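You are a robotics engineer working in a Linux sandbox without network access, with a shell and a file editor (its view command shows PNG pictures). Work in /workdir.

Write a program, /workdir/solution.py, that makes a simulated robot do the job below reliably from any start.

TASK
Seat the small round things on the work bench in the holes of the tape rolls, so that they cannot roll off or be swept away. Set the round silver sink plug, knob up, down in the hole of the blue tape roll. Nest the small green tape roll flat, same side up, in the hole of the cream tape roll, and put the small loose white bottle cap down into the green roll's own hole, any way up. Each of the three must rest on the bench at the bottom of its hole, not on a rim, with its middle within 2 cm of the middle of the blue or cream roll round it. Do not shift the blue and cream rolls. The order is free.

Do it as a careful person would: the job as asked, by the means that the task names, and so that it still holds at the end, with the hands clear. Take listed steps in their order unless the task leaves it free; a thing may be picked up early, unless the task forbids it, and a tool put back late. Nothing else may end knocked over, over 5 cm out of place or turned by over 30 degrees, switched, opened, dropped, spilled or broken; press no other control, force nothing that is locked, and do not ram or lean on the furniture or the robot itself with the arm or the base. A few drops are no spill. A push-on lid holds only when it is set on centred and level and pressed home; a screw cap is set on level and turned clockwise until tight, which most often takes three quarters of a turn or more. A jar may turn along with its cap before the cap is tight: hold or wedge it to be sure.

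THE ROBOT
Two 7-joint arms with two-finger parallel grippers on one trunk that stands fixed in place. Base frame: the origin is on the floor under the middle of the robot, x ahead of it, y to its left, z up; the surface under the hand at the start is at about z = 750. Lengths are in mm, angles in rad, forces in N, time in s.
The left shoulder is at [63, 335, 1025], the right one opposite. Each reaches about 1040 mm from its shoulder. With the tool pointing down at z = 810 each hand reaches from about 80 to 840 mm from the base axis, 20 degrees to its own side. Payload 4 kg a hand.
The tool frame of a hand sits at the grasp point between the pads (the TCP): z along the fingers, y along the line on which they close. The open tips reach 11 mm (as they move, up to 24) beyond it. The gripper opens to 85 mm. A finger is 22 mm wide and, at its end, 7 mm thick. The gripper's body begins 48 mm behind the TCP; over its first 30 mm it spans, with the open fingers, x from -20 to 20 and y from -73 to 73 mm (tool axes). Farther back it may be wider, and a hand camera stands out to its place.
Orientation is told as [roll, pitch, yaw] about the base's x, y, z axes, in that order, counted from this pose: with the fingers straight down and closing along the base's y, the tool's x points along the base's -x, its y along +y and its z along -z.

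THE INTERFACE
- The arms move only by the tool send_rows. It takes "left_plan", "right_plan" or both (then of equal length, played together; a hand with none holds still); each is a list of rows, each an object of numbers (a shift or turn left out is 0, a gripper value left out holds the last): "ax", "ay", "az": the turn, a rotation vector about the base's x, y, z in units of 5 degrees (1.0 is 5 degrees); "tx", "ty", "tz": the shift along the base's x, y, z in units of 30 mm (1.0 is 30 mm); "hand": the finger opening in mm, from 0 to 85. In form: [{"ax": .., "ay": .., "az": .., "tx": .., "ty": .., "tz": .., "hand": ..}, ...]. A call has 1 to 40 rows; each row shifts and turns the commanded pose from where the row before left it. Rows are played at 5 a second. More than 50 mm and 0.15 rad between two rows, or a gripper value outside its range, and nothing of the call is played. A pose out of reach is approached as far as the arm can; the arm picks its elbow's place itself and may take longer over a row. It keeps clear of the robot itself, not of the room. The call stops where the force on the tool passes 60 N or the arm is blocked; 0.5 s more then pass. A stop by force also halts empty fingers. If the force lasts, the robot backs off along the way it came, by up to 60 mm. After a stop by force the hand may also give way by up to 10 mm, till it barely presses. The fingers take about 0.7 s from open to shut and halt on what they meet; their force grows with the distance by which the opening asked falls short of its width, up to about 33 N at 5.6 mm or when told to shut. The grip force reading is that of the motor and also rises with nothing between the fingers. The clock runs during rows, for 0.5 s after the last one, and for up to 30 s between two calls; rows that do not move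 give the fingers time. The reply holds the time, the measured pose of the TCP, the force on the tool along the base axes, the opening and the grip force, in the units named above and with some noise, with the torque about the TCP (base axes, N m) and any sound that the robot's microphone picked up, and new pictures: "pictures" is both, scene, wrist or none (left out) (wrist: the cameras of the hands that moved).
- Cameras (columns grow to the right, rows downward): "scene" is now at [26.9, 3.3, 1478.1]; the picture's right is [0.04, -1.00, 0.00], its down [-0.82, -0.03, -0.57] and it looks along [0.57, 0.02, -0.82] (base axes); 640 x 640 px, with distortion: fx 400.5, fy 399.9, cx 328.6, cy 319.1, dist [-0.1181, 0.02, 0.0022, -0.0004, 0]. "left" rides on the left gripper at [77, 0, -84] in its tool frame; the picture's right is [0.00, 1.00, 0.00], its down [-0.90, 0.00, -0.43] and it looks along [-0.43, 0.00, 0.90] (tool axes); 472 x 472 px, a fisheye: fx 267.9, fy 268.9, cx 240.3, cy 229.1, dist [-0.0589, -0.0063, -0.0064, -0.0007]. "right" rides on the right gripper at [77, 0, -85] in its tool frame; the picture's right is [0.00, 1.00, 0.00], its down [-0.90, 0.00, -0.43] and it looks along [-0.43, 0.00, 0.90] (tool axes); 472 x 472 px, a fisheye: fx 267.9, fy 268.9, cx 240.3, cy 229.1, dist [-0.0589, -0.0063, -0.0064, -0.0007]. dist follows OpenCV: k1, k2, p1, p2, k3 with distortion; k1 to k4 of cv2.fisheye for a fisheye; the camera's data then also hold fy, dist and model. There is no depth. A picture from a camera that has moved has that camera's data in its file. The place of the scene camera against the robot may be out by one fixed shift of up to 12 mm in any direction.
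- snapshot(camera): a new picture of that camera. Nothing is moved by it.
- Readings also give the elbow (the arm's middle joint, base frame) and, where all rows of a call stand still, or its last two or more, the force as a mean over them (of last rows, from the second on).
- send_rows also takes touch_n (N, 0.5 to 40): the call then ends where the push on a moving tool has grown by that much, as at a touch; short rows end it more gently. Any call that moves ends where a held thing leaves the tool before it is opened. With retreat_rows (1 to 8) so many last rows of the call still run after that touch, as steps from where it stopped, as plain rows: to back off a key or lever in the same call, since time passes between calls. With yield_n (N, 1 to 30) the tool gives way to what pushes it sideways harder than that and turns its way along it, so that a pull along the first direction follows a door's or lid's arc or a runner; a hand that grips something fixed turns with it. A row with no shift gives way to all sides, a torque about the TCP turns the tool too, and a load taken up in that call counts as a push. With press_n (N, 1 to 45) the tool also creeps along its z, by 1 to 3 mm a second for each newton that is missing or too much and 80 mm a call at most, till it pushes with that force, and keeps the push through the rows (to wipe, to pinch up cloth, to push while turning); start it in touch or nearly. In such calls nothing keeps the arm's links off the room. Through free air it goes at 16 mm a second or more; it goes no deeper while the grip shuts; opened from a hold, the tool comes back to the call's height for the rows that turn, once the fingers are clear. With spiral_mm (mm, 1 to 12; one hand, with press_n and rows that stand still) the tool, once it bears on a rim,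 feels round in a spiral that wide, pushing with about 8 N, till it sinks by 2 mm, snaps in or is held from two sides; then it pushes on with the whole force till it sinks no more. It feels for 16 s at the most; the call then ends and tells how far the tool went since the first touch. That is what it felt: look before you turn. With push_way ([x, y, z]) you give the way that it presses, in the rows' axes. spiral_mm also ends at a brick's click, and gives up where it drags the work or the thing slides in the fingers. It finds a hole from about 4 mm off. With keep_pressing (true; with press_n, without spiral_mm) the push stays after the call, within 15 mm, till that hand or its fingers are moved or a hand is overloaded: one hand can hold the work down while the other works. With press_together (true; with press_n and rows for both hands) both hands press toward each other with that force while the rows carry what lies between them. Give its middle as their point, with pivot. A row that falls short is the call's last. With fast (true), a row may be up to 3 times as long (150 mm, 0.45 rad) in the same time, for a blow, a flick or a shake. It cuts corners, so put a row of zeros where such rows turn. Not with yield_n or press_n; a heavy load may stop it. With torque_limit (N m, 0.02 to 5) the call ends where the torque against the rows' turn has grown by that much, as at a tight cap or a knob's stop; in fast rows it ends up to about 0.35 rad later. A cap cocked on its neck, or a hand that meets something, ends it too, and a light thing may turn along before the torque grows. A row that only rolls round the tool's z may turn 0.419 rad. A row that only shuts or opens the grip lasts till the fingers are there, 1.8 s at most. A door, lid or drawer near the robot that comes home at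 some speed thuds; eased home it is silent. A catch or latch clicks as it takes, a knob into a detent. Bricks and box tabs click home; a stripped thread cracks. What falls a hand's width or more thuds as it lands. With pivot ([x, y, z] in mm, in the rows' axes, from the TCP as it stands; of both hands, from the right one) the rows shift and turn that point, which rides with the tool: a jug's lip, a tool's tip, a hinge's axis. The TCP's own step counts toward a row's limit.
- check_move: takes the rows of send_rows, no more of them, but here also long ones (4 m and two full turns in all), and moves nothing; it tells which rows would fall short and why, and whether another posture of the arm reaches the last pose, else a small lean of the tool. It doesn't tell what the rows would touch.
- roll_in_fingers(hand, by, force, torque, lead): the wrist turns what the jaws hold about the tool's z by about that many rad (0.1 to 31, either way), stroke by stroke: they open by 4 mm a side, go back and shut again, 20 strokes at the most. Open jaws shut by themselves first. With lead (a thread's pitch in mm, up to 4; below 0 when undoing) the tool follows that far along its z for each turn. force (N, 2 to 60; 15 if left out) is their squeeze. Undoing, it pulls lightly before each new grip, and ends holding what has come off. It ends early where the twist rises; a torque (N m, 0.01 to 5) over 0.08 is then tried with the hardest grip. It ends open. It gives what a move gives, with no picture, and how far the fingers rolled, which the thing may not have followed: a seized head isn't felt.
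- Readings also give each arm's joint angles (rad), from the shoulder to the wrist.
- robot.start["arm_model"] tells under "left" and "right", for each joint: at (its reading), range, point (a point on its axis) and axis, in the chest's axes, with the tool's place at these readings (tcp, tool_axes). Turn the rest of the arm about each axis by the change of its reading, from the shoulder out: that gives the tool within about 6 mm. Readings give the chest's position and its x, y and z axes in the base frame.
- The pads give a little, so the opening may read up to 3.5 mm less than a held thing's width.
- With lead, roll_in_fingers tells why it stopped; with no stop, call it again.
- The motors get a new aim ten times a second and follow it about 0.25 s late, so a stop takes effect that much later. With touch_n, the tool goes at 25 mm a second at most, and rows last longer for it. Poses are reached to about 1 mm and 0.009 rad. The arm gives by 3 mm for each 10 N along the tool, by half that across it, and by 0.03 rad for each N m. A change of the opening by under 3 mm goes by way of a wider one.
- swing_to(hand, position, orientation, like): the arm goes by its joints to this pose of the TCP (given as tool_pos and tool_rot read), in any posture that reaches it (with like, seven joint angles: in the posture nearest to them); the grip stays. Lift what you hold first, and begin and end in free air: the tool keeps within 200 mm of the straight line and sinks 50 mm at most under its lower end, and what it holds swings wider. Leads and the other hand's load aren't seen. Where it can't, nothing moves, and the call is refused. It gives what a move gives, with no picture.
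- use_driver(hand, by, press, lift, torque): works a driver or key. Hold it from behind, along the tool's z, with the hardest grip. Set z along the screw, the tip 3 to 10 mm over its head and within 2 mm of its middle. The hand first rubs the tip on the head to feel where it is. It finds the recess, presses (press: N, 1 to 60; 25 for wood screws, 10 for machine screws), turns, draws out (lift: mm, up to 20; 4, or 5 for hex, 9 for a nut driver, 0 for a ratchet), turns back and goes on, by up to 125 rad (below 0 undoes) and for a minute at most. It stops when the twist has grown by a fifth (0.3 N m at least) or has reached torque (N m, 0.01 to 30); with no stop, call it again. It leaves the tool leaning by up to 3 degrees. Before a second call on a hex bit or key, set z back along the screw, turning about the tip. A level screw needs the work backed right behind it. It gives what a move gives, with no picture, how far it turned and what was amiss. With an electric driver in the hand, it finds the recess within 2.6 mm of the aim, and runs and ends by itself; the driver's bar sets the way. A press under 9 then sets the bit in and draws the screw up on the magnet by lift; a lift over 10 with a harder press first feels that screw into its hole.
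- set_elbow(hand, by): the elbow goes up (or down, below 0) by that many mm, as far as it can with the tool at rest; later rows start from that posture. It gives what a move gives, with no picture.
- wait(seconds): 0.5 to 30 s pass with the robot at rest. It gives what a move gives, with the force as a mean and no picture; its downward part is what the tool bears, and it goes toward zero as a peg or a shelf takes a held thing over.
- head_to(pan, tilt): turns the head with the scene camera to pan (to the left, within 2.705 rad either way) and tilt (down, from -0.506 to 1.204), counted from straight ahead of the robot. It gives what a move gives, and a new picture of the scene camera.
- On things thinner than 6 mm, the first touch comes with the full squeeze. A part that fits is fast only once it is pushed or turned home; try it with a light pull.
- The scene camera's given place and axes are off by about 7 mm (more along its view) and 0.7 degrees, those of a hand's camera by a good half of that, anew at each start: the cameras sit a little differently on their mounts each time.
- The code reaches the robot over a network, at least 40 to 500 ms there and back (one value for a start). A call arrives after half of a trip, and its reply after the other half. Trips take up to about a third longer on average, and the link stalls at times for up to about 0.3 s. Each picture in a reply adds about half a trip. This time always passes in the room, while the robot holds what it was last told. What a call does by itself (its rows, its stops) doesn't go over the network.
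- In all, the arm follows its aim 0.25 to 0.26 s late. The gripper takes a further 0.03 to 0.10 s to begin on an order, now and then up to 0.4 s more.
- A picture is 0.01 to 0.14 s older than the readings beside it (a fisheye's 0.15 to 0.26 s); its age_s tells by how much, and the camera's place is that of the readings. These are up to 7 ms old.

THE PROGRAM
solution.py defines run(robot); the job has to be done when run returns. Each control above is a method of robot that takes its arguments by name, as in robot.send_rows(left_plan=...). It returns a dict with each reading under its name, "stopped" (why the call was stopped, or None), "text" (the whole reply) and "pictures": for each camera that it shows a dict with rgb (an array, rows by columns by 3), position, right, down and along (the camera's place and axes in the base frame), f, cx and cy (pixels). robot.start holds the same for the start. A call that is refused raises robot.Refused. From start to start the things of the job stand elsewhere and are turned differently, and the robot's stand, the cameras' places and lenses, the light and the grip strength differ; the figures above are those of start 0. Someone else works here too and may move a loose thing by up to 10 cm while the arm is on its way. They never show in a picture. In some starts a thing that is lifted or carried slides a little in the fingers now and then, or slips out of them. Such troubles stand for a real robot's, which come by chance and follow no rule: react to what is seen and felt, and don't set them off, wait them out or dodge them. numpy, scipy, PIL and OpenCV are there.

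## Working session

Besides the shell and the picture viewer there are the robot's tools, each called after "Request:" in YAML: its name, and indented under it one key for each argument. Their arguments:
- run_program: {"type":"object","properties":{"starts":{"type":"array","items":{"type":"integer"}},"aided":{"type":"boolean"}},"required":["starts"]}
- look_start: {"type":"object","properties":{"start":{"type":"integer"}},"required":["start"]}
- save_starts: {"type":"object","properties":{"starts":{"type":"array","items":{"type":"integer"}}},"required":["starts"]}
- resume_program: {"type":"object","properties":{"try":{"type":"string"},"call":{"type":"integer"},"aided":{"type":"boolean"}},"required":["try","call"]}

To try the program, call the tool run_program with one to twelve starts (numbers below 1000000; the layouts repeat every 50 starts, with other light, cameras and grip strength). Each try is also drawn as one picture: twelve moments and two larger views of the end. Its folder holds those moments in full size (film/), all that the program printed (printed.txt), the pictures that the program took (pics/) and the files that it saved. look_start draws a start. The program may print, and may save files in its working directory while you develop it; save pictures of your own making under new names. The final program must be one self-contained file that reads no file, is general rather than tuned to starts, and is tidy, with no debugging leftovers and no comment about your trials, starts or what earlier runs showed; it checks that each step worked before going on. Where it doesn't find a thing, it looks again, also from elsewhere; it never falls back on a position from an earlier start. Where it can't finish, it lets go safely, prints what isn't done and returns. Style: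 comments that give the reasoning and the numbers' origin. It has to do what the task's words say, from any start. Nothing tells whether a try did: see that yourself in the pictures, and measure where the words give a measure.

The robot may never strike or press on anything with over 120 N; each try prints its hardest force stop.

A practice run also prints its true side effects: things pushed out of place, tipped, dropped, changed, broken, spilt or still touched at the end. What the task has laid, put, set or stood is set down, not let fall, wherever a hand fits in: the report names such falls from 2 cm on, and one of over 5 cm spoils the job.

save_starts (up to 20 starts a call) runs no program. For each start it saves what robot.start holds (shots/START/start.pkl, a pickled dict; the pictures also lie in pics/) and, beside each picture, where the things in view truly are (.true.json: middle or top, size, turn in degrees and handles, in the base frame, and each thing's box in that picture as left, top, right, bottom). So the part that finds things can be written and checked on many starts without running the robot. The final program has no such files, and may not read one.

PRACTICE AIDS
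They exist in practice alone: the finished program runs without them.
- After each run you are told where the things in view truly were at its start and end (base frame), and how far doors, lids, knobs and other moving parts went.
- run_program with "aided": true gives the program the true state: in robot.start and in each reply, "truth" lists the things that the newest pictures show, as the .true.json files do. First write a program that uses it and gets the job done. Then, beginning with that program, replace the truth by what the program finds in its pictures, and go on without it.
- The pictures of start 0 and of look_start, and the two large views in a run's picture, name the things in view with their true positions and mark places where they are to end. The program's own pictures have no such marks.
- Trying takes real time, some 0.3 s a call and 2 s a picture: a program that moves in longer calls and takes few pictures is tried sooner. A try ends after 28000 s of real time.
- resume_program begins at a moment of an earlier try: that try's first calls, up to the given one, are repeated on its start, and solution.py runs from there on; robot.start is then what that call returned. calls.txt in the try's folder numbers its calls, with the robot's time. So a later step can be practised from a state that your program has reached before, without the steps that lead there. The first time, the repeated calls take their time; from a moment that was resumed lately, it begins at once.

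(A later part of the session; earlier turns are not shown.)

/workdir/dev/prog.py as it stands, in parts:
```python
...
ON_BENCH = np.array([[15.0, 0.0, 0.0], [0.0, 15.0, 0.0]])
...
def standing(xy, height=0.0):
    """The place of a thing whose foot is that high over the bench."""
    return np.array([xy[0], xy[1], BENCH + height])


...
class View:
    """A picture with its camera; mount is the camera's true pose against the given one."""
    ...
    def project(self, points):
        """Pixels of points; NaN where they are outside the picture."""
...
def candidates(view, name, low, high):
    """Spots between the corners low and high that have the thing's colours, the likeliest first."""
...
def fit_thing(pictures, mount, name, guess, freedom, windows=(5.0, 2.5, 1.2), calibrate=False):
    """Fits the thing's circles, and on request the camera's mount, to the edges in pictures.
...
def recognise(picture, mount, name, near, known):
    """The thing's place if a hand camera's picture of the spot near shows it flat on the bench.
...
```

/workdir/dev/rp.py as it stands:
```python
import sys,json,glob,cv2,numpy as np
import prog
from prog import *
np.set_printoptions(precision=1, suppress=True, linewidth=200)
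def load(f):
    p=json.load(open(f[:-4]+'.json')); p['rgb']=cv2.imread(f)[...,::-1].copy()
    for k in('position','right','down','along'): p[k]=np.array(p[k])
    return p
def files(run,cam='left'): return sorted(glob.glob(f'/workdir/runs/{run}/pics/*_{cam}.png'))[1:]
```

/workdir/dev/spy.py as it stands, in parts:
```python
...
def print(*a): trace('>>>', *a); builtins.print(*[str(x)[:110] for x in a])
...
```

Request:
run_program:
  starts: [24,25,26,27,28,29]

```text
start 24: the program ran to its end; ended at 230 s after 84 calls; force stops 0; side effects: none; picture: runs/022_start24/film.png
truly, at the start (base frame, mm): plug middle [989.0, -25.0, 763.0], turned 39.0 degrees; work bench top [1063.0, -39.0, 750.0], turned -135.0 degrees; insulating tape middle [974.0, 145.0, 759.0], turned 89.0 degrees; yellow oil bottle cap middle [785.0, -92.0, 759.0], turned -135.0 degrees; masking tape middle [496.0, -119.0, 762.0], turned -135.0 degrees; masking tape middle [675.0, -165.0, 762.0], turned -135.0 degrees
truly, at the end (base frame, mm): plug middle [675.0, -165.0, 763.0], turned 36.0 degrees; work bench top [1063.0, -39.0, 750.0], turned -135.0 degrees; insulating tape middle [495.0, -119.0, 759.0], turned 57.0 degrees; yellow oil bottle cap middle [493.0, -120.0, 759.0], turned -152.0 degrees; matt black helmet middle [384.0, -776.0, 764.0], turned -45.0 degrees; yellow glue pack middle [840.0, -547.0, 881.0], turned -133.0 degrees; grey buffing cloth middle [752.0, -474.0, 759.0]
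truly, parts that move: black and yellow helmet visor turns from 0 (shut) to 75 (open) degrees: -0 at the start, -0 to -0 on the way, -0 at the end; white helmet visor turns from 0 (shut) to 75 (open) degrees: -0 at the start, -0 to -0 on the way, -0 at the end; grey helmet visor turns from 0 (shut) to 75 (open) degrees: -0 at the start, -0 to -0 on the way, -0 at the end
Done: the plug, the green roll and the cap are seen seated.

start 25: the program ran to its end; ended at 195 s after 79 calls; force stops 0; side effects: none; picture: runs/022_start25/film.png
truly, at the start (base frame, mm): plug middle [912.0, 258.0, 763.0], turned -140.0 degrees; work bench top [1027.0, 67.0, 750.0], turned -135.0 degrees; insulating tape middle [776.0, 129.0, 759.0], turned -17.0 degrees; yellow oil bottle cap middle [750.0, 14.0, 759.0], turned -135.0 degrees; masking tape middle [601.0, -171.0, 762.0], turned -135.0 degrees; masking tape middle [482.0, -45.0, 762.0], turned -135.0 degrees; grey buffing cloth middle [717.0, -368.0, 759.0]; yellow polishing cloth middle [836.0, -223.0, 754.0]; orange applicator sponge middle [863.0, -144.0, 762.0]; yellow glue pack middle [805.0, -441.0, 881.0], turned -133.0 degrees; paper cup middle [910.0, -100.0, 778.0], turned -135.0 degrees
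truly, at the end (base frame, mm): plug middle [602.0, -171.0, 763.0], turned 176.0 degrees; work bench top [1027.0, 67.0, 750.0], turned -135.0 degrees; insulating tape middle [482.0, -46.0, 759.0], turned -42.0 degrees; yellow oil bottle cap middle [484.0, -44.0, 759.0], turned -147.0 degrees; matt black helmet middle [349.0, -670.0, 764.0], turned -45.0 degrees; white glaze bottle cap middle [816.0, -523.0, 883.0], turned -135.0 degrees; yellow glue pack middle [805.0, -441.0, 881.0], turned -133.0 degrees; yellow oil bottle middle [789.0, -496.0, 821.0], turned -135.0 degrees; grey buffing cloth middle [717.0, -368.0, 759.0]; matt black helmet visor middle [278.0, -740.0, 734.0], turned to -0.0 degrees (shut 0.0, open 75.0); brown compound tub lid middle [839.0, -467.0, 860.0], turned -135.0 degrees
truly, parts that move: matt black helmet visor turns from 0 (shut) to 75 (open) degrees: -0 at the start, -0 to -0 on the way, -0 at the end; grey helmet visor turns from 0 (shut) to 75 (open) degrees: -0 at the start, -0 to -0 on the way, -0 at the end; white helmet visor turns from 0 (shut) to 75 (open) degrees: -0 at the start, -0 to -0 on the way, -0 at the end; black and yellow helmet visor turns from 0 (shut) to 75 (open) degrees: -0 at the start, -0 to -0 on the way, -0 at the end
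plug: stopped in row 13 (left hand): the held thing left the tool; the commanded pose is now the measured one; looking again
plug: stopped in row 8 (left hand): the held thing left the tool; the commanded pose is now the measured one; looking again
Done: the plug, the green roll and the cap are seen seated.

start 26: the program ran to its end; ended at 170 s after 64 calls; force stops 0; side effects: none; picture: runs/022_start26/film.png
truly, at the start (base frame, mm): plug middle [956.0, -126.0, 763.0], turned -72.0 degrees; work bench top [1027.0, -74.0, 750.0], turned -135.0 degrees; insulating tape middle [724.0, 92.0, 759.0], turned 57.0 degrees; yellow oil bottle cap middle [750.0, -127.0, 759.0], turned -135.0 degrees; masking tape middle [671.0, -313.0, 762.0], turned -135.0 degrees; masking tape middle [440.0, -160.0, 762.0], turned -135.0 degrees; grey buffing cloth middle [717.0, -510.0, 759.0]; yellow glue pack middle [805.0, -582.0, 881.0], turned -133.0 degrees; yellow polishing cloth middle [836.0, -365.0, 754.0]; orange applicator sponge middle [863.0, -286.0, 762.0]; yellow oil bottle middle [789.0, -637.0, 821.0], turned -135.0 degrees; brown compound tub lid middle [838.0, -608.0, 860.0], turned -135.0 degrees; cork sanding block middle [855.0, -543.0, 772.0], turned -132.0 degrees; paper cup middle [910.0, -241.0, 778.0], turned -135.0 degrees; white glaze bottle cap middle [816.0, -665.0, 883.0], turned -135.0 degrees; brown compound tub middle [839.0, -608.0, 808.0], turned -135.0 degrees
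truly, at the end (base frame, mm): plug middle [670.0, -315.0, 763.0], turned -83.0 degrees; work bench top [1027.0, -74.0, 750.0], turned -135.0 degrees; insulating tape middle [438.0, -163.0, 759.0], turned 41.0 degrees; yellow oil bottle cap middle [438.0, -162.0, 759.0], turned -129.0 degrees; yellow glue pack middle [805.0, -582.0, 881.0], turned -133.0 degrees; grey buffing cloth middle [717.0, -510.0, 759.0]; matt black helmet middle [349.0, -811.0, 764.0], turned -45.0 degrees; white glaze bottle cap middle [816.0, -665.0, 883.0], turned -135.0 degrees; masking tape middle [671.0, -313.0, 762.0], turned -135.0 degrees; yellow oil bottle middle [789.0, -637.0, 821.0], turned -135.0 degrees
truly, parts that move: black and yellow helmet visor turns from 0 (shut) to 75 (open) degrees: -0 at the start, -0 to -0 on the way, -0 at the end; white helmet visor turns from 0 (shut) to 75 (open) degrees: -0 at the start, -0 to -0 on the way, -0 at the end; grey helmet visor turns from 0 (shut) to 75 (open) degrees: -0 at the start, -0 to -0 on the way, -0 at the end
green roll: it is no longer where it was seen; looking again
Done: the plug, the green roll and the cap are seen seated.

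start 27: the program ran to its end; ended at 166 s after 61 calls; force stops 0; side effects: none; picture: runs/022_start27/film.png
truly, at the start (base frame, mm): plug middle [886.0, 152.0, 763.0], turned -56.0 degrees; work bench top [1027.0, -3.0, 750.0], turned -135.0 degrees; insulating tape middle [816.0, 78.0, 759.0], turned 55.0 degrees; yellow oil bottle cap middle [750.0, -56.0, 759.0], turned -135.0 degrees; masking tape middle [409.0, -114.0, 762.0], turned -135.0 degrees; masking tape middle [668.0, -181.0, 762.0], turned -135.0 degrees; grey buffing cloth middle [717.0, -439.0, 759.0]; yellow polishing cloth middle [836.0, -294.0, 754.0]; yellow glue pack middle [805.0, -511.0, 881.0], turned -133.0 degrees; orange applicator sponge middle [863.0, -215.0, 762.0]
truly, at the end (base frame, mm): plug middle [667.0, -179.0, 763.0], turned -83.0 degrees; work bench top [1027.0, -3.0, 750.0], turned -135.0 degrees; insulating tape middle [413.0, -115.0, 759.0], turned 30.0 degrees; yellow oil bottle cap middle [412.0, -115.0, 759.0], turned -157.0 degrees; matt black helmet middle [349.0, -740.0, 764.0], turned -45.0 degrees; yellow glue pack middle [805.0, -511.0, 881.0], turned -133.0 degrees; white glaze bottle cap middle [816.0, -594.0, 883.0], turned -135.0 degrees; grey buffing cloth middle [717.0, -439.0, 759.0]; yellow oil bottle middle [789.0, -566.0, 821.0], turned -135.0 degrees; brown compound tub lid middle [839.0, -538.0, 860.0], turned -135.0 degrees
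truly, parts that move: white helmet visor turns from 0 (shut) to 75 (open) degrees: -0 at the start, -0 to -0 on the way, -0 at the end; grey helmet visor turns from 0 (shut) to 75 (open) degrees: -0 at the start, -0 to -0 on the way, -0 at the end; black and yellow helmet visor turns from 0 (shut) to 75 (open) degrees: -0 at the start, -0 to -0 on the way, -0 at the end
Done: the plug, the green roll and the cap are seen seated.

start 28: the program ran to its end; ended at 188 s after 64 calls; force stops 0; side effects: none; picture: runs/022_start28/film.png
truly, at the start (base frame, mm): plug middle [853.0, -18.0, 763.0], turned -53.0 degrees; work bench top [992.0, 32.0, 750.0], turned -135.0 degrees; insulating tape middle [552.0, 167.0, 759.0], turned 123.0 degrees; yellow oil bottle cap middle [714.0, -21.0, 759.0], turned -135.0 degrees; masking tape middle [604.0, -259.0, 762.0], turned -135.0 degrees; grey buffing cloth middle [681.0, -404.0, 759.0]; yellow glue pack middle [770.0, -476.0, 881.0], turned -133.0 degrees; masking tape middle [361.0, -79.0, 762.0], turned -135.0 degrees; yellow polishing cloth middle [801.0, -259.0, 754.0]; brown compound tub lid middle [803.0, -502.0, 860.0], turned -135.0 degrees; orange applicator sponge middle [827.0, -180.0, 762.0]; yellow oil bottle middle [754.0, -531.0, 821.0], turned -135.0 degrees; white glaze bottle cap middle [780.0, -558.0, 883.0], turned -135.0 degrees; cork sanding block middle [819.0, -437.0, 772.0], turned -132.0 degrees; brown compound tub middle [804.0, -502.0, 808.0], turned -135.0 degrees; paper towel middle [843.0, -514.0, 865.0]
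truly, at the end (base frame, mm): plug middle [603.0, -259.0, 763.0], turned -67.0 degrees; work bench top [992.0, 32.0, 750.0], turned -135.0 degrees; insulating tape middle [360.0, -79.0, 759.0], turned 77.0 degrees; yellow oil bottle cap middle [358.0, -80.0, 759.0], turned -158.0 degrees; matt black helmet middle [313.0, -705.0, 764.0], turned -45.0 degrees; yellow glue pack middle [770.0, -476.0, 881.0], turned -133.0 degrees; white glaze bottle cap middle [780.0, -558.0, 883.0], turned -135.0 degrees; yellow oil bottle middle [754.0, -531.0, 821.0], turned -135.0 degrees; grey buffing cloth middle [681.0, -404.0, 759.0]; brown compound tub lid middle [803.0, -502.0, 860.0], turned -135.0 degrees; white glaze bottle middle [781.0, -557.0, 821.0], turned -135.0 degrees; masking tape middle [604.0, -259.0, 762.0], turned -135.0 degrees; paper towel middle [843.0, -514.0, 865.0]
truly, parts that move: black and yellow helmet visor turns from 0 (shut) to 75 (open) degrees: -0 at the start, -0 to -0 on the way, -0 at the end; white helmet visor turns from 0 (shut) to 75 (open) degrees: -0 at the start, -0 to -0 on the way, -0 at the end; grey helmet visor turns from 0 (shut) to 75 (open) degrees: -0 at the start, -0 to -0 on the way, -0 at the end
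Done: the plug, the green roll and the cap are seen seated.

start 29: the program ran to its end; ended at 200 s after 73 calls; force stops 0; side effects: none; picture: runs/022_start29/film.png
truly, at the start (base frame, mm): plug middle [944.0, 156.0, 763.0], turned -42.0 degrees; work bench top [1063.0, 32.0, 750.0], turned -135.0 degrees; insulating tape middle [841.0, 205.0, 759.0], turned -32.0 degrees; yellow oil bottle cap middle [785.0, -21.0, 759.0], turned -135.0 degrees; masking tape middle [569.0, -203.0, 762.0], turned -135.0 degrees; masking tape middle [581.0, -10.0, 762.0], turned -135.0 degrees; grey buffing cloth middle [752.0, -404.0, 759.0]; yellow glue pack middle [840.0, -476.0, 881.0], turned -133.0 degrees; yellow polishing cloth middle [871.0, -259.0, 754.0]
truly, at the end (base frame, mm): plug middle [570.0, -203.0, 763.0], turned -83.0 degrees; work bench top [1063.0, 32.0, 750.0], turned -135.0 degrees; insulating tape middle [575.0, -16.0, 759.0], turned -50.0 degrees; yellow oil bottle cap middle [575.0, -14.0, 759.0], turned -168.0 degrees; matt black helmet middle [384.0, -705.0, 764.0], turned -45.0 degrees; yellow glue pack middle [840.0, -476.0, 881.0], turned -133.0 degrees; white glaze bottle cap middle [851.0, -558.0, 883.0], turned -135.0 degrees
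truly, parts that move: black and yellow helmet visor turns from 0 (shut) to 75 (open) degrees: -0 at the start, -0 to -0 on the way, -0 at the end; grey helmet visor turns from 0 (shut) to 75 (open) degrees: -0 at the start, -0 to -0 on the way, -0 at the end; white helmet visor turns from 0 (shut) to 75 (open) degrees: -0 at the start, -0 to -0 on the way, -0 at the end
plug: it has slid in the fingers; looking again
plug: stopped in row 9 (left hand): the held thing left the tool; the commanded pose is now the measured one; looking again
cap: stopped in row 10 (left hand): the held thing left the tool; the commanded pose is now the measured one; looking again
Done: the plug, the green roll and the cap are seen seated.
```

```bash
cd /workdir/dev; cat > chk.py <<'E'
"""First and last close view of each big roll in a run: its shift, and a montage of the last views."""
from rp import *
import os
tiles=[]
for d in sorted(sum((glob.glob('/workdir/runs/'+g) for g in sys.argv[1:]),[])):
    run=os.path.basename(d); out=[]; last={}; first={}
    for cam in ('left','right'):
        F=files(run,cam); P=[load(f) for f in F]
        if len(P)<4: continue
        best=None
        for roll in ('cream','blue'):
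            g=[]
            for p in P[:4]:
                c=candidates(View(p),roll,p['position'][:2]-150,p['position'][:2]+150)
                if len(c): g.append(standing(c[0]))
            if len(g)==4:
                f=fit_thing(P[:4],np.zeros(6),roll,g,ON_BENCH,(8.,5.,2.5,1.2),calibrate=True)
                if not best or f.support>best.support: best=f
        m=best.mount
        for f,p in zip(F,P):
            if p['position'][2]>960: continue
            for roll in ('blue','cream'):
                c=candidates(View(p,m),roll,p['position'][:2]-100,p['position'][:2]+100)
                guess=[*c[:1]]+([last[roll][1][:2]] if roll in last else [])
                for xy in guess:
                    if np.linalg.norm(xy-p['position'][:2])>40: continue
                    ft=fit_thing([p],m,roll,standing(xy),ON_BENCH)
                    if ft.support>0.7:
                        k=os.path.basename(f)
                        if roll not in first or k<first[roll][0]: first[roll]=(k,ft.place)
                        if roll not in last or k>last[roll][0]: last[roll]=(k,ft.place,p,m)
                        break
    col=[]
    for roll,names in (('blue',['plug']),('cream',['green','cap'])):
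        k,pl,p,m=last[roll]; s=f"{roll} {pl[:2]} shift {np.linalg.norm(pl-first[roll][1]):.1f} ({k[:-4]})"
        for n in names:
            kn=[pl[:2]]+([q[:2]] if n=='cap' and q is not None else [])
            q=recognise(p,m,n,pl[:2],kn); s+=f" {n} "+('NONE' if q is None else f"{np.linalg.norm(q-pl):.1f}")
        out.append(s)
        c=View(p,m).project(pl+[0,0,20]).astype(int); im=cv2.getRectSubPix(p['rgb'][...,::-1].copy(),(220,220),tuple(map(float,c)))
        cv2.putText(im,run[9:],(4,16),0,0.55,(0,255,255),1); col.append(im)
    tiles.append(np.vstack(col)); print(run,' | '.join(out))
while len(tiles)%6: tiles.append(tiles[0]*0)
cv2.imwrite('a.png',np.vstack([np.hstack(tiles[i:i+6]) for i in range(0,len(tiles),6)]))
E
python3 chk.py '020_*' '022_*'
```

```text
020_start20 blue [635.2  -0.9] shift 0.4 (084_left) plug 0.6 | cream [ 511.5 -109. ] shift 0.2 (086_left) green 1.4 cap 1.4
020_start21 blue [ 593.5 -238.1] shift 0.3 (098_left) plug 0.9 | cream [470.3 -67. ] shift 0.4 (099_left) green 3.9 cap 2.8
020_start22 blue [ 544.  -132.9] shift 0.5 (100_left) plug 0.5 | cream [ 367.9 -123.8] shift 0.4 (101_left) green 7.6 cap 6.2
020_start23 blue [ 690.8 -201.9] shift 0.1 (104_left) plug 1.4 | cream [487.4   6. ] shift 0.3 (105_left) green 3.0 cap 6.3
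022_start24 blue [ 674.7 -165.5] shift 0.7 (107_left) plug 0.4 | cream [ 495.9 -119.4] shift 0.6 (110_left) green 1.2 cap 3.0
022_start25 blue [ 600.7 -171.4] shift 0.3 (099_left) plug 0.7 | cream [481.7 -45. ] shift 0.3 (102_left) green 0.9 cap 1.7
022_start26 blue [ 670.6 -313.4] shift 0.2 (082_right) plug 2.0 | cream [ 438.9 -160.4] shift 0.5 (085_right) green 3.3 cap 2.6
022_start27 blue [ 667.5 -181.1] shift 0.4 (078_left) plug 1.9 | cream [ 408.8 -114.5] shift 0.1 (081_left) green 3.9 cap 3.2
022_start28 blue [ 603.9 -258.2] shift 1.0 (082_left) plug 1.0 | cream [360.5 -78.9] shift 1.0 (085_left) green 0.8 cap 2.1
022_start29 blue [ 569.  -202.8] shift 0.4 (094_left) plug 0.3 | cream [580.5 -10.4] shift 0.2 (096_left) green 7.4 cap 6.6
```

View /workdir/dev/a.png

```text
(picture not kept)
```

```bash
cd /workdir; cmp solution.py dev/prog.py && cmp solution.py runs/022_start29/solution.py && echo "solution.py is the tested final build"; ls runs | tail -4; cat runs/022_start29/printed.txt
```

```text
solution.py is the tested final build
022_start26
022_start27
022_start28
022_start29
plug: it has slid in the fingers; looking again
plug: stopped in row 9 (left hand): the held thing left the tool; the commanded pose is now the measured one; looking again
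cap: stopped in row 10 (left hand): the held thing left the tool; the commanded pose is now the measured one; looking again
Done: the plug, the green roll and the cap are seen seated.
```

Request:
run_program:
  starts: [30,31,32,33,34,35]

```text
start 30: the program ran to its end; ended at 155 s after 63 calls; force stops 0; side effects: none; picture: runs/023_start30/film.png
truly, at the start (base frame, mm): plug middle [762.0, 243.0, 763.0], turned -162.0 degrees; work bench top [992.0, -39.0, 750.0], turned -135.0 degrees; insulating tape middle [913.0, 73.0, 759.0], turned -105.0 degrees; yellow oil bottle cap middle [714.0, -92.0, 759.0], turned -135.0 degrees; masking tape middle [524.0, -224.0, 762.0], turned -135.0 degrees; masking tape middle [581.0, 72.0, 762.0], turned -135.0 degrees; orange applicator sponge middle [827.0, -250.0, 762.0]; yellow polishing cloth middle [801.0, -329.0, 754.0]; paper cup middle [875.0, -206.0, 778.0], turned -135.0 degrees; grey buffing cloth middle [682.0, -474.0, 759.0]
truly, at the end (base frame, mm): plug middle [524.0, -224.0, 763.0], turned 165.0 degrees; work bench top [992.0, -39.0, 750.0], turned -135.0 degrees; insulating tape middle [581.0, 65.0, 759.0], turned -106.0 degrees; yellow oil bottle cap middle [583.0, 65.0, 759.0], turned -129.0 degrees; yellow glue pack middle [770.0, -547.0, 881.0], turned -133.0 degrees; grey buffing cloth middle [682.0, -474.0, 759.0]; white glaze bottle cap middle [780.0, -629.0, 883.0], turned -135.0 degrees; yellow oil bottle middle [754.0, -602.0, 821.0], turned -135.0 degrees; matt black helmet middle [313.0, -776.0, 764.0], turned -45.0 degrees; brown compound tub lid middle [803.0, -573.0, 860.0], turned -135.0 degrees; white glaze bottle middle [781.0, -628.0,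 821.0], turned -135.0 degrees; masking tape middle [524.0, -224.0, 762.0], turned -135.0 degrees
truly, parts that move: grey helmet visor turns from 0 (shut) to 75 (open) degrees: -0 at the start, -0 to -0 on the way, -0 at the end; white helmet visor turns from 0 (shut) to 75 (open) degrees: -0 at the start, -0 to -0 on the way, -0 at the end; black and yellow helmet visor turns from 0 (shut) to 75 (open) degrees: -0 at the start, -0 to -0 on the way, -0 at the end
green roll: stopped in row 10 (left hand): the held thing left the tool; the commanded pose is now the measured one; looking again
Done: the plug, the green roll and the cap are seen seated.

start 31: the program ran to its end; ended at 152 s after 59 calls; force stops 0; side effects: none; picture: runs/023_start31/film.png
truly, at the start (base frame, mm): plug middle [848.0, 36.0, 763.0], turned 137.0 degrees; work bench top [1027.0, -74.0, 750.0], turned -135.0 degrees; insulating tape middle [654.0, 26.0, 759.0], turned 136.0 degrees; yellow oil bottle cap middle [750.0, -127.0, 759.0], turned -135.0 degrees; masking tape middle [665.0, -290.0, 762.0], turned -135.0 degrees; masking tape middle [629.0, -150.0, 762.0], turned -135.0 degrees; grey buffing cloth middle [717.0, -510.0, 759.0]; yellow glue pack middle [805.0, -582.0, 881.0], turned -133.0 degrees; yellow polishing cloth middle [836.0, -365.0, 754.0]; yellow oil bottle middle [789.0, -637.0, 821.0], turned -135.0 degrees; brown compound tub lid middle [838.0, -608.0, 860.0], turned -135.0 degrees; orange applicator sponge middle [863.0, -286.0, 762.0]
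truly, at the end (base frame, mm): plug middle [665.0, -291.0, 763.0], turned 112.0 degrees; work bench top [1027.0, -74.0, 750.0], turned -135.0 degrees; insulating tape middle [629.0, -149.0, 759.0], turned 125.0 degrees; yellow oil bottle cap middle [628.0, -149.0, 759.0], turned -141.0 degrees; yellow glue pack middle [805.0, -582.0, 881.0], turned -133.0 degrees; grey buffing cloth middle [717.0, -510.0, 759.0]; matt black helmet middle [349.0, -811.0, 764.0], turned -45.0 degrees; white glaze bottle cap middle [816.0, -665.0, 883.0], turned -135.0 degrees; yellow oil bottle middle [789.0, -637.0, 821.0], turned -135.0 degrees; masking tape middle [665.0, -290.0, 762.0], turned -135.0 degrees
truly, parts that move: white helmet visor turns from 0 (shut) to 75 (open) degrees: -0 at the start, -0 to -0 on the way, -0 at the end; grey helmet visor turns from 0 (shut) to 75 (open) degrees: -0 at the start, -0 to -0 on the way, -0 at the end
Done: the plug, the green roll and the cap are seen seated.

start 32: the program ran to its end; ended at 179 s after 72 calls; force stops 0; side effects: none; picture: runs/023_start32/film.png
truly, at the start (base frame, mm): plug middle [766.0, 61.0, 763.0], turned 29.0 degrees; work bench top [1063.0, -39.0, 750.0], turned -135.0 degrees; insulating tape middle [941.0, 84.0, 759.0], turned -80.0 degrees; yellow oil bottle cap middle [785.0, -92.0, 759.0], turned -135.0 degrees; masking tape middle [600.0, -360.0, 762.0], turned -135.0 degrees; masking tape middle [716.0, -232.0, 762.0], turned -135.0 degrees
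truly, at the end (base frame, mm): plug middle [601.0, -360.0, 763.0], turned -2.0 degrees; work bench top [1063.0, -39.0, 750.0], turned -135.0 degrees; insulating tape middle [724.0, -232.0, 759.0], turned -101.0 degrees; yellow oil bottle cap middle [723.0, -235.0, 759.0], turned -143.0 degrees; masking tape middle [600.0, -360.0, 762.0], turned -135.0 degrees; matt black helmet middle [384.0, -776.0, 764.0], turned -45.0 degrees; yellow glue pack middle [840.0, -547.0, 881.0], turned -133.0 degrees; grey buffing cloth middle [752.0, -474.0, 759.0]
truly, parts that move: black and yellow helmet visor turns from 0 (shut) to 75 (open) degrees: -0 at the start, -0 to -0 on the way, -0 at the end; grey helmet visor turns from 0 (shut) to 75 (open) degrees: -0 at the start, -0 to -0 on the way, -0 at the end; white helmet visor turns from 0 (shut) to 75 (open) degrees: -0 at the start, -0 to -0 on the way, -0 at the end
Done: the plug, the green roll and the cap are seen seated.

start 33: the program ran to its end; ended at 166 s after 67 calls; force stops 0; side effects: none; picture: runs/023_start33/film.png
truly, at the start (base frame, mm): plug middle [946.0, 152.0, 763.0], turned 25.0 degrees; work bench top [1027.0, -74.0, 750.0], turned -135.0 degrees; insulating tape middle [729.0, 155.0, 759.0], turned -64.0 degrees; yellow oil bottle cap middle [750.0, -127.0, 759.0], turned -135.0 degrees; masking tape middle [623.0, -27.0, 762.0], turned -135.0 degrees; masking tape middle [710.0, -290.0, 762.0], turned -135.0 degrees
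truly, at the end (base frame, mm): plug middle [710.0, -290.0, 763.0], turned -4.0 degrees; work bench top [1027.0, -74.0, 750.0], turned -135.0 degrees; insulating tape middle [622.0, -24.0, 759.0], turned -78.0 degrees; yellow oil bottle cap middle [620.0, -28.0, 759.0], turned -132.0 degrees; yellow glue pack middle [805.0, -582.0, 881.0], turned -133.0 degrees; grey buffing cloth middle [717.0, -510.0, 759.0]; matt black helmet middle [349.0, -811.0, 764.0], turned -45.0 degrees; white glaze bottle cap middle [816.0, -664.0, 883.0], turned -135.0 degrees; yellow oil bottle middle [789.0, -637.0, 821.0], turned -135.0 degrees
truly, parts that move: white helmet visor turns from 0 (shut) to 75 (open) degrees: -0 at the start, -0 to -0 on the way, -0 at the end; grey helmet visor turns from 0 (shut) to 75 (open) degrees: -0 at the start, -0 to -0 on the way, -0 at the end
green roll: stopped in row 9 (left hand): the held thing left the tool; the commanded pose is now the measured one; looking again
Done: the plug, the green roll and the cap are seen seated.

start 34: the program ran to its end; ended at 161 s after 59 calls; force stops 0; side effects: none; picture: runs/023_start34/film.png
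truly, at the start (base frame, mm): plug middle [975.0, 5.0, 763.0], turned -162.0 degrees; work bench top [1063.0, -39.0, 750.0], turned -135.0 degrees; insulating tape middle [746.0, 124.0, 759.0], turned -96.0 degrees; yellow oil bottle cap middle [785.0, -92.0, 759.0], turned -135.0 degrees; masking tape middle [471.0, -192.0, 762.0], turned -135.0 degrees; masking tape middle [670.0, -146.0, 762.0], turned -135.0 degrees; grey buffing cloth middle [752.0, -475.0, 759.0]
truly, at the end (base frame, mm): plug middle [471.0, -192.0, 763.0], turned 164.0 degrees; work bench top [1063.0, -39.0, 750.0], turned -135.0 degrees; insulating tape middle [673.0, -148.0, 759.0], turned -111.0 degrees; yellow oil bottle cap middle [671.0, -151.0, 759.0], turned -141.0 degrees; matt black helmet middle [384.0, -776.0, 764.0], turned -45.0 degrees; yellow glue pack middle [840.0, -547.0, 881.0], turned -133.0 degrees; grey buffing cloth middle [752.0, -475.0, 759.0]
truly, parts that move: black and yellow helmet visor turns from 0 (shut) to 75 (open) degrees: -0 at the start, -0 to -0 on the way, -0 at the end; grey helmet visor turns from 0 (shut) to 75 (open) degrees: -0 at the start, -0 to -0 on the way, -0 at the end; white helmet visor turns from 0 (shut) to 75 (open) degrees: -0 at the start, -0 to -0 on the way, -0 at the end
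Done: the plug, the green roll and the cap are seen seated.

start 35: the program ran to its end; ended at 171 s after 65 calls; force stops 0; side effects: none; picture: runs/023_start35/film.png
truly, at the start (base frame, mm): plug middle [967.0, 166.0, 763.0], turned 128.0 degrees; work bench top [1063.0, 32.0, 750.0], turned -135.0 degrees; insulating tape middle [846.0, 361.0, 759.0], turned 32.0 degrees; yellow oil bottle cap middle [785.0, -21.0, 759.0], turned -135.0 degrees; masking tape middle [584.0, 21.0, 762.0], turned -135.0 degrees; masking tape middle [745.0, -103.0, 762.0], turned -135.0 degrees; grey buffing cloth middle [752.0, -404.0, 759.0]; yellow polishing cloth middle [871.0, -259.0, 754.0]; orange applicator sponge middle [898.0, -179.0, 762.0]
truly, at the end (base frame, mm): plug middle [745.0, -102.0, 763.0], turned 107.0 degrees; work bench top [1063.0, 32.0, 750.0], turned -135.0 degrees; insulating tape middle [582.0, 23.0, 759.0], turned -1.0 degrees; yellow oil bottle cap middle [581.0, 23.0, 759.0], turned -122.0 degrees; matt black helmet middle [384.0, -705.0, 764.0], turned -45.0 degrees; yellow glue pack middle [840.0, -476.0, 881.0], turned -133.0 degrees; white glaze bottle cap middle [851.0, -558.0, 883.0], turned -135.0 degrees; matt black helmet visor middle [313.0, -776.0, 734.0], turned to -0.0 degrees (shut 0.0, open 75.0)
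truly, parts that move: white helmet visor turns from 0 (shut) to 75 (open) degrees: -0 at the start, -0 to -0 on the way, -0 at the end; grey helmet visor turns from 0 (shut) to 75 (open) degrees: -0 at the start, -0 to -0 on the way, -0 at the end; matt black helmet visor turns from 0 (shut) to 75 (open) degrees: -0 at the start, -0 to -0 on the way, -0 at the end
Done: the plug, the green roll and the cap are seen seated.
```

```bash
cd /workdir/dev; python3 chk.py '023_*'; cp a.png b.png; cat > seq.py <<'E'
from rp import *
import os
run,cam,cx,cy=sys.argv[1],sys.argv[2],float(sys.argv[3]),float(sys.argv[4]); C=np.array([cx,cy])
F=files(run,cam); P=[load(f) for f in F]; best=None
for roll in ('cream','blue'):
    g=[standing(c[0]) for p in P[:4] for c in [candidates(View(p),roll,p['position'][:2]-150,p['position'][:2]+150)] if len(c)]
    if len(g)==4:
        f=fit_thing(P[:4],np.zeros(6),roll,g,ON_BENCH,(8.,5.,2.5,1.2),calibrate=True)
        if not best or f.support>best.support: best=f
m=best.mount; T=[]
for f,p in zip(F,P):
    if np.linalg.norm(p['position'][:2]-C)>70: continue
    cr=fit_thing([p],m,'cream',standing(C),ON_BENCH); g=recognise(p,m,'green',C,[C]); c=recognise(p,m,'cap',C,[C])
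    print(os.path.basename(f),p['position'],'cream',cr.place[:2]-C,round(cr.support,2),'green',None if g is None else g[:2]-C,'cap',None if c is None else c[:2]-C)
    if int(os.path.basename(f)[:3])>15:
        q=View(p,m).project(standing(C,20)); im=cv2.getRectSubPix(p['rgb'][...,::-1].copy(),(280,280),tuple(map(float,q))); cv2.putText(im,os.path.basename(f)[:3],(4,16),0,0.55,(0,255,255),1); T.append(im)
cv2.imwrite(sys.argv[5],np.hstack(T[-7:-1]))
E
python3 seq.py 023_start32 left 716 -232 s1.png; python3 seq.py 022_start29 left 581 -10 s2.png; python3 - <<'E'
import cv2,numpy as np
I=[cv2.imread(f) for f in('s1.png','s2.png','b.png')]; w=max(i.shape[1] for i in I)
cv2.imwrite('a.png',np.vstack([np.pad(i,((0,0),(0,w-i.shape[1]),(0,0))) for i in I]))
E
```

```text
023_start30 blue [ 524.5 -224. ] shift 0.2 (079_left) plug 0.6 | cream [581.7  71.9] shift 0.2 (082_left) green 6.3 cap 7.4
023_start31 blue [ 664.5 -289.4] shift 0.6 (076_left) plug 0.6 | cream [ 629.1 -149.7] shift 0.3 (078_left) green 0.9 cap 1.2
023_start32 blue [ 600.1 -359.8] shift 0.7 (090_left) plug 0.6 | cream [ 716.  -232.7] shift 0.3 (093_left) green 7.2 cap 7.3
023_start33 blue [ 710.3 -290.3] shift 0.4 (084_left) plug 0.3 | cream [623.2 -27.5] shift 0.4 (087_left) green 3.3 cap 2.4
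023_start34 blue [ 471.4 -192. ] shift 0.2 (075_left) plug 1.0 | cream [ 669.8 -146.1] shift 0.2 (078_left) green 3.8 cap 4.6
023_start35 blue [ 745.9 -103.1] shift 0.8 (083_right) plug 1.0 | cream [584.7  21.4] shift 0.9 (086_right) green 3.1 cap 4.1
040_left.png [ 724.4 -232.2 1037.4] cream [-0.4 -1.2] 1.0 green None cap None
042_left.png [ 708.8 -229.7  934.2] cream [-0.2 -0.9] 0.99 green None cap [ 68.2 140.3]
056_left.png [ 709.5 -225.   935. ] cream [-0.5 -0.9] 1.0 green None cap [ 67.7 140. ]
064_left.png [ 733.3 -248.6  934.4] cream [-0.4 -0.8] 0.56 green None cap [ 67.8 139.9]
072_left.png [ 705.  -230.3  934.1] cream [-0.1 -1. ] 1.0 green [ 7.1 -0.5] cap [ 68.2 140.3]
073_left.png [ 715.  -227.9  934.2] cream [ 0.  -0.6] 0.99 green [ 7.2 -0.1] cap [ 68.1 140.5]
083_left.png [ 736.9 -243.7  938.1] cream [-0.1 -0.7] 0.73 green None cap None
089_left.png [ 715.7 -225.1  932.4] cream [-0.1 -0.7] 1.0 green [ 7.1 -0.2] cap None
091_left.png [ 706.5 -231.1  930.4] cream [ 0.1 -0.8] 1.0 green [ 7.2 -0.3] cap None
093_left.png [ 714.7 -229.2  930.6] cream [ 0.  -0.7] 0.99 green [ 7.2 -0.2] cap None
006_left.png [ 562.2   -4.8 1029.2] cream [-0.4 -0.4] 1.0 green [257.8 215.7] cap [203.4  -9.8]
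008_left.png [587.   -2.4 932.9] cream [-0.4 -0.5] 1.0 green None cap [202.9  -9.7]
009_left.png [580.  -11.1 911.5] cream [-0.4 -0.4] 1.0 green None cap None
011_left.png [574.2 -14.  933. ] cream [-0.4 -0.4] 1.0 green None cap [204.8 -10. ]
051_left.png [577.8  -7.3 931.8] cream [-0.7 -0.5] 1.0 green None cap [202.6  -9.9]
060_left.png [606.  -27.6 933.8] cream [-0.7 -0.5] 0.63 green None cap [202.6 -10.1]
066_left.png [577.2  -9.1 931.8] cream [-0.6 -0.9] 1.0 green [-5.6 -6.5] cap None
067_left.png [572.8 -15.9 931.7] cream [-0.7 -0.7] 1.0 green [-5.6 -6.3] cap None
079_left.png [573.7 -14.5 932.7] cream [-0.3 -0.5] 1.0 green [-5.2 -6.1] cap [ 96.7 -15.1]
087_left.png [601.5 -31.5 935. ] cream [-0.6 -0.6] 0.8 green None cap None
092_left.png [573.3 -13.6 931.5] cream [-0.6 -0.6] 1.0 green [-5.5 -6.2] cap None
095_left.png [579.1  -8.7 931.3] cream [-0.6 -0.2] 1.0 green [-5.6 -5.8] cap None
096_left.png [573.9 -13.4 931.6] cream [-0.5 -0.4] 1.0 green [-5.4 -6. ] cap None
```

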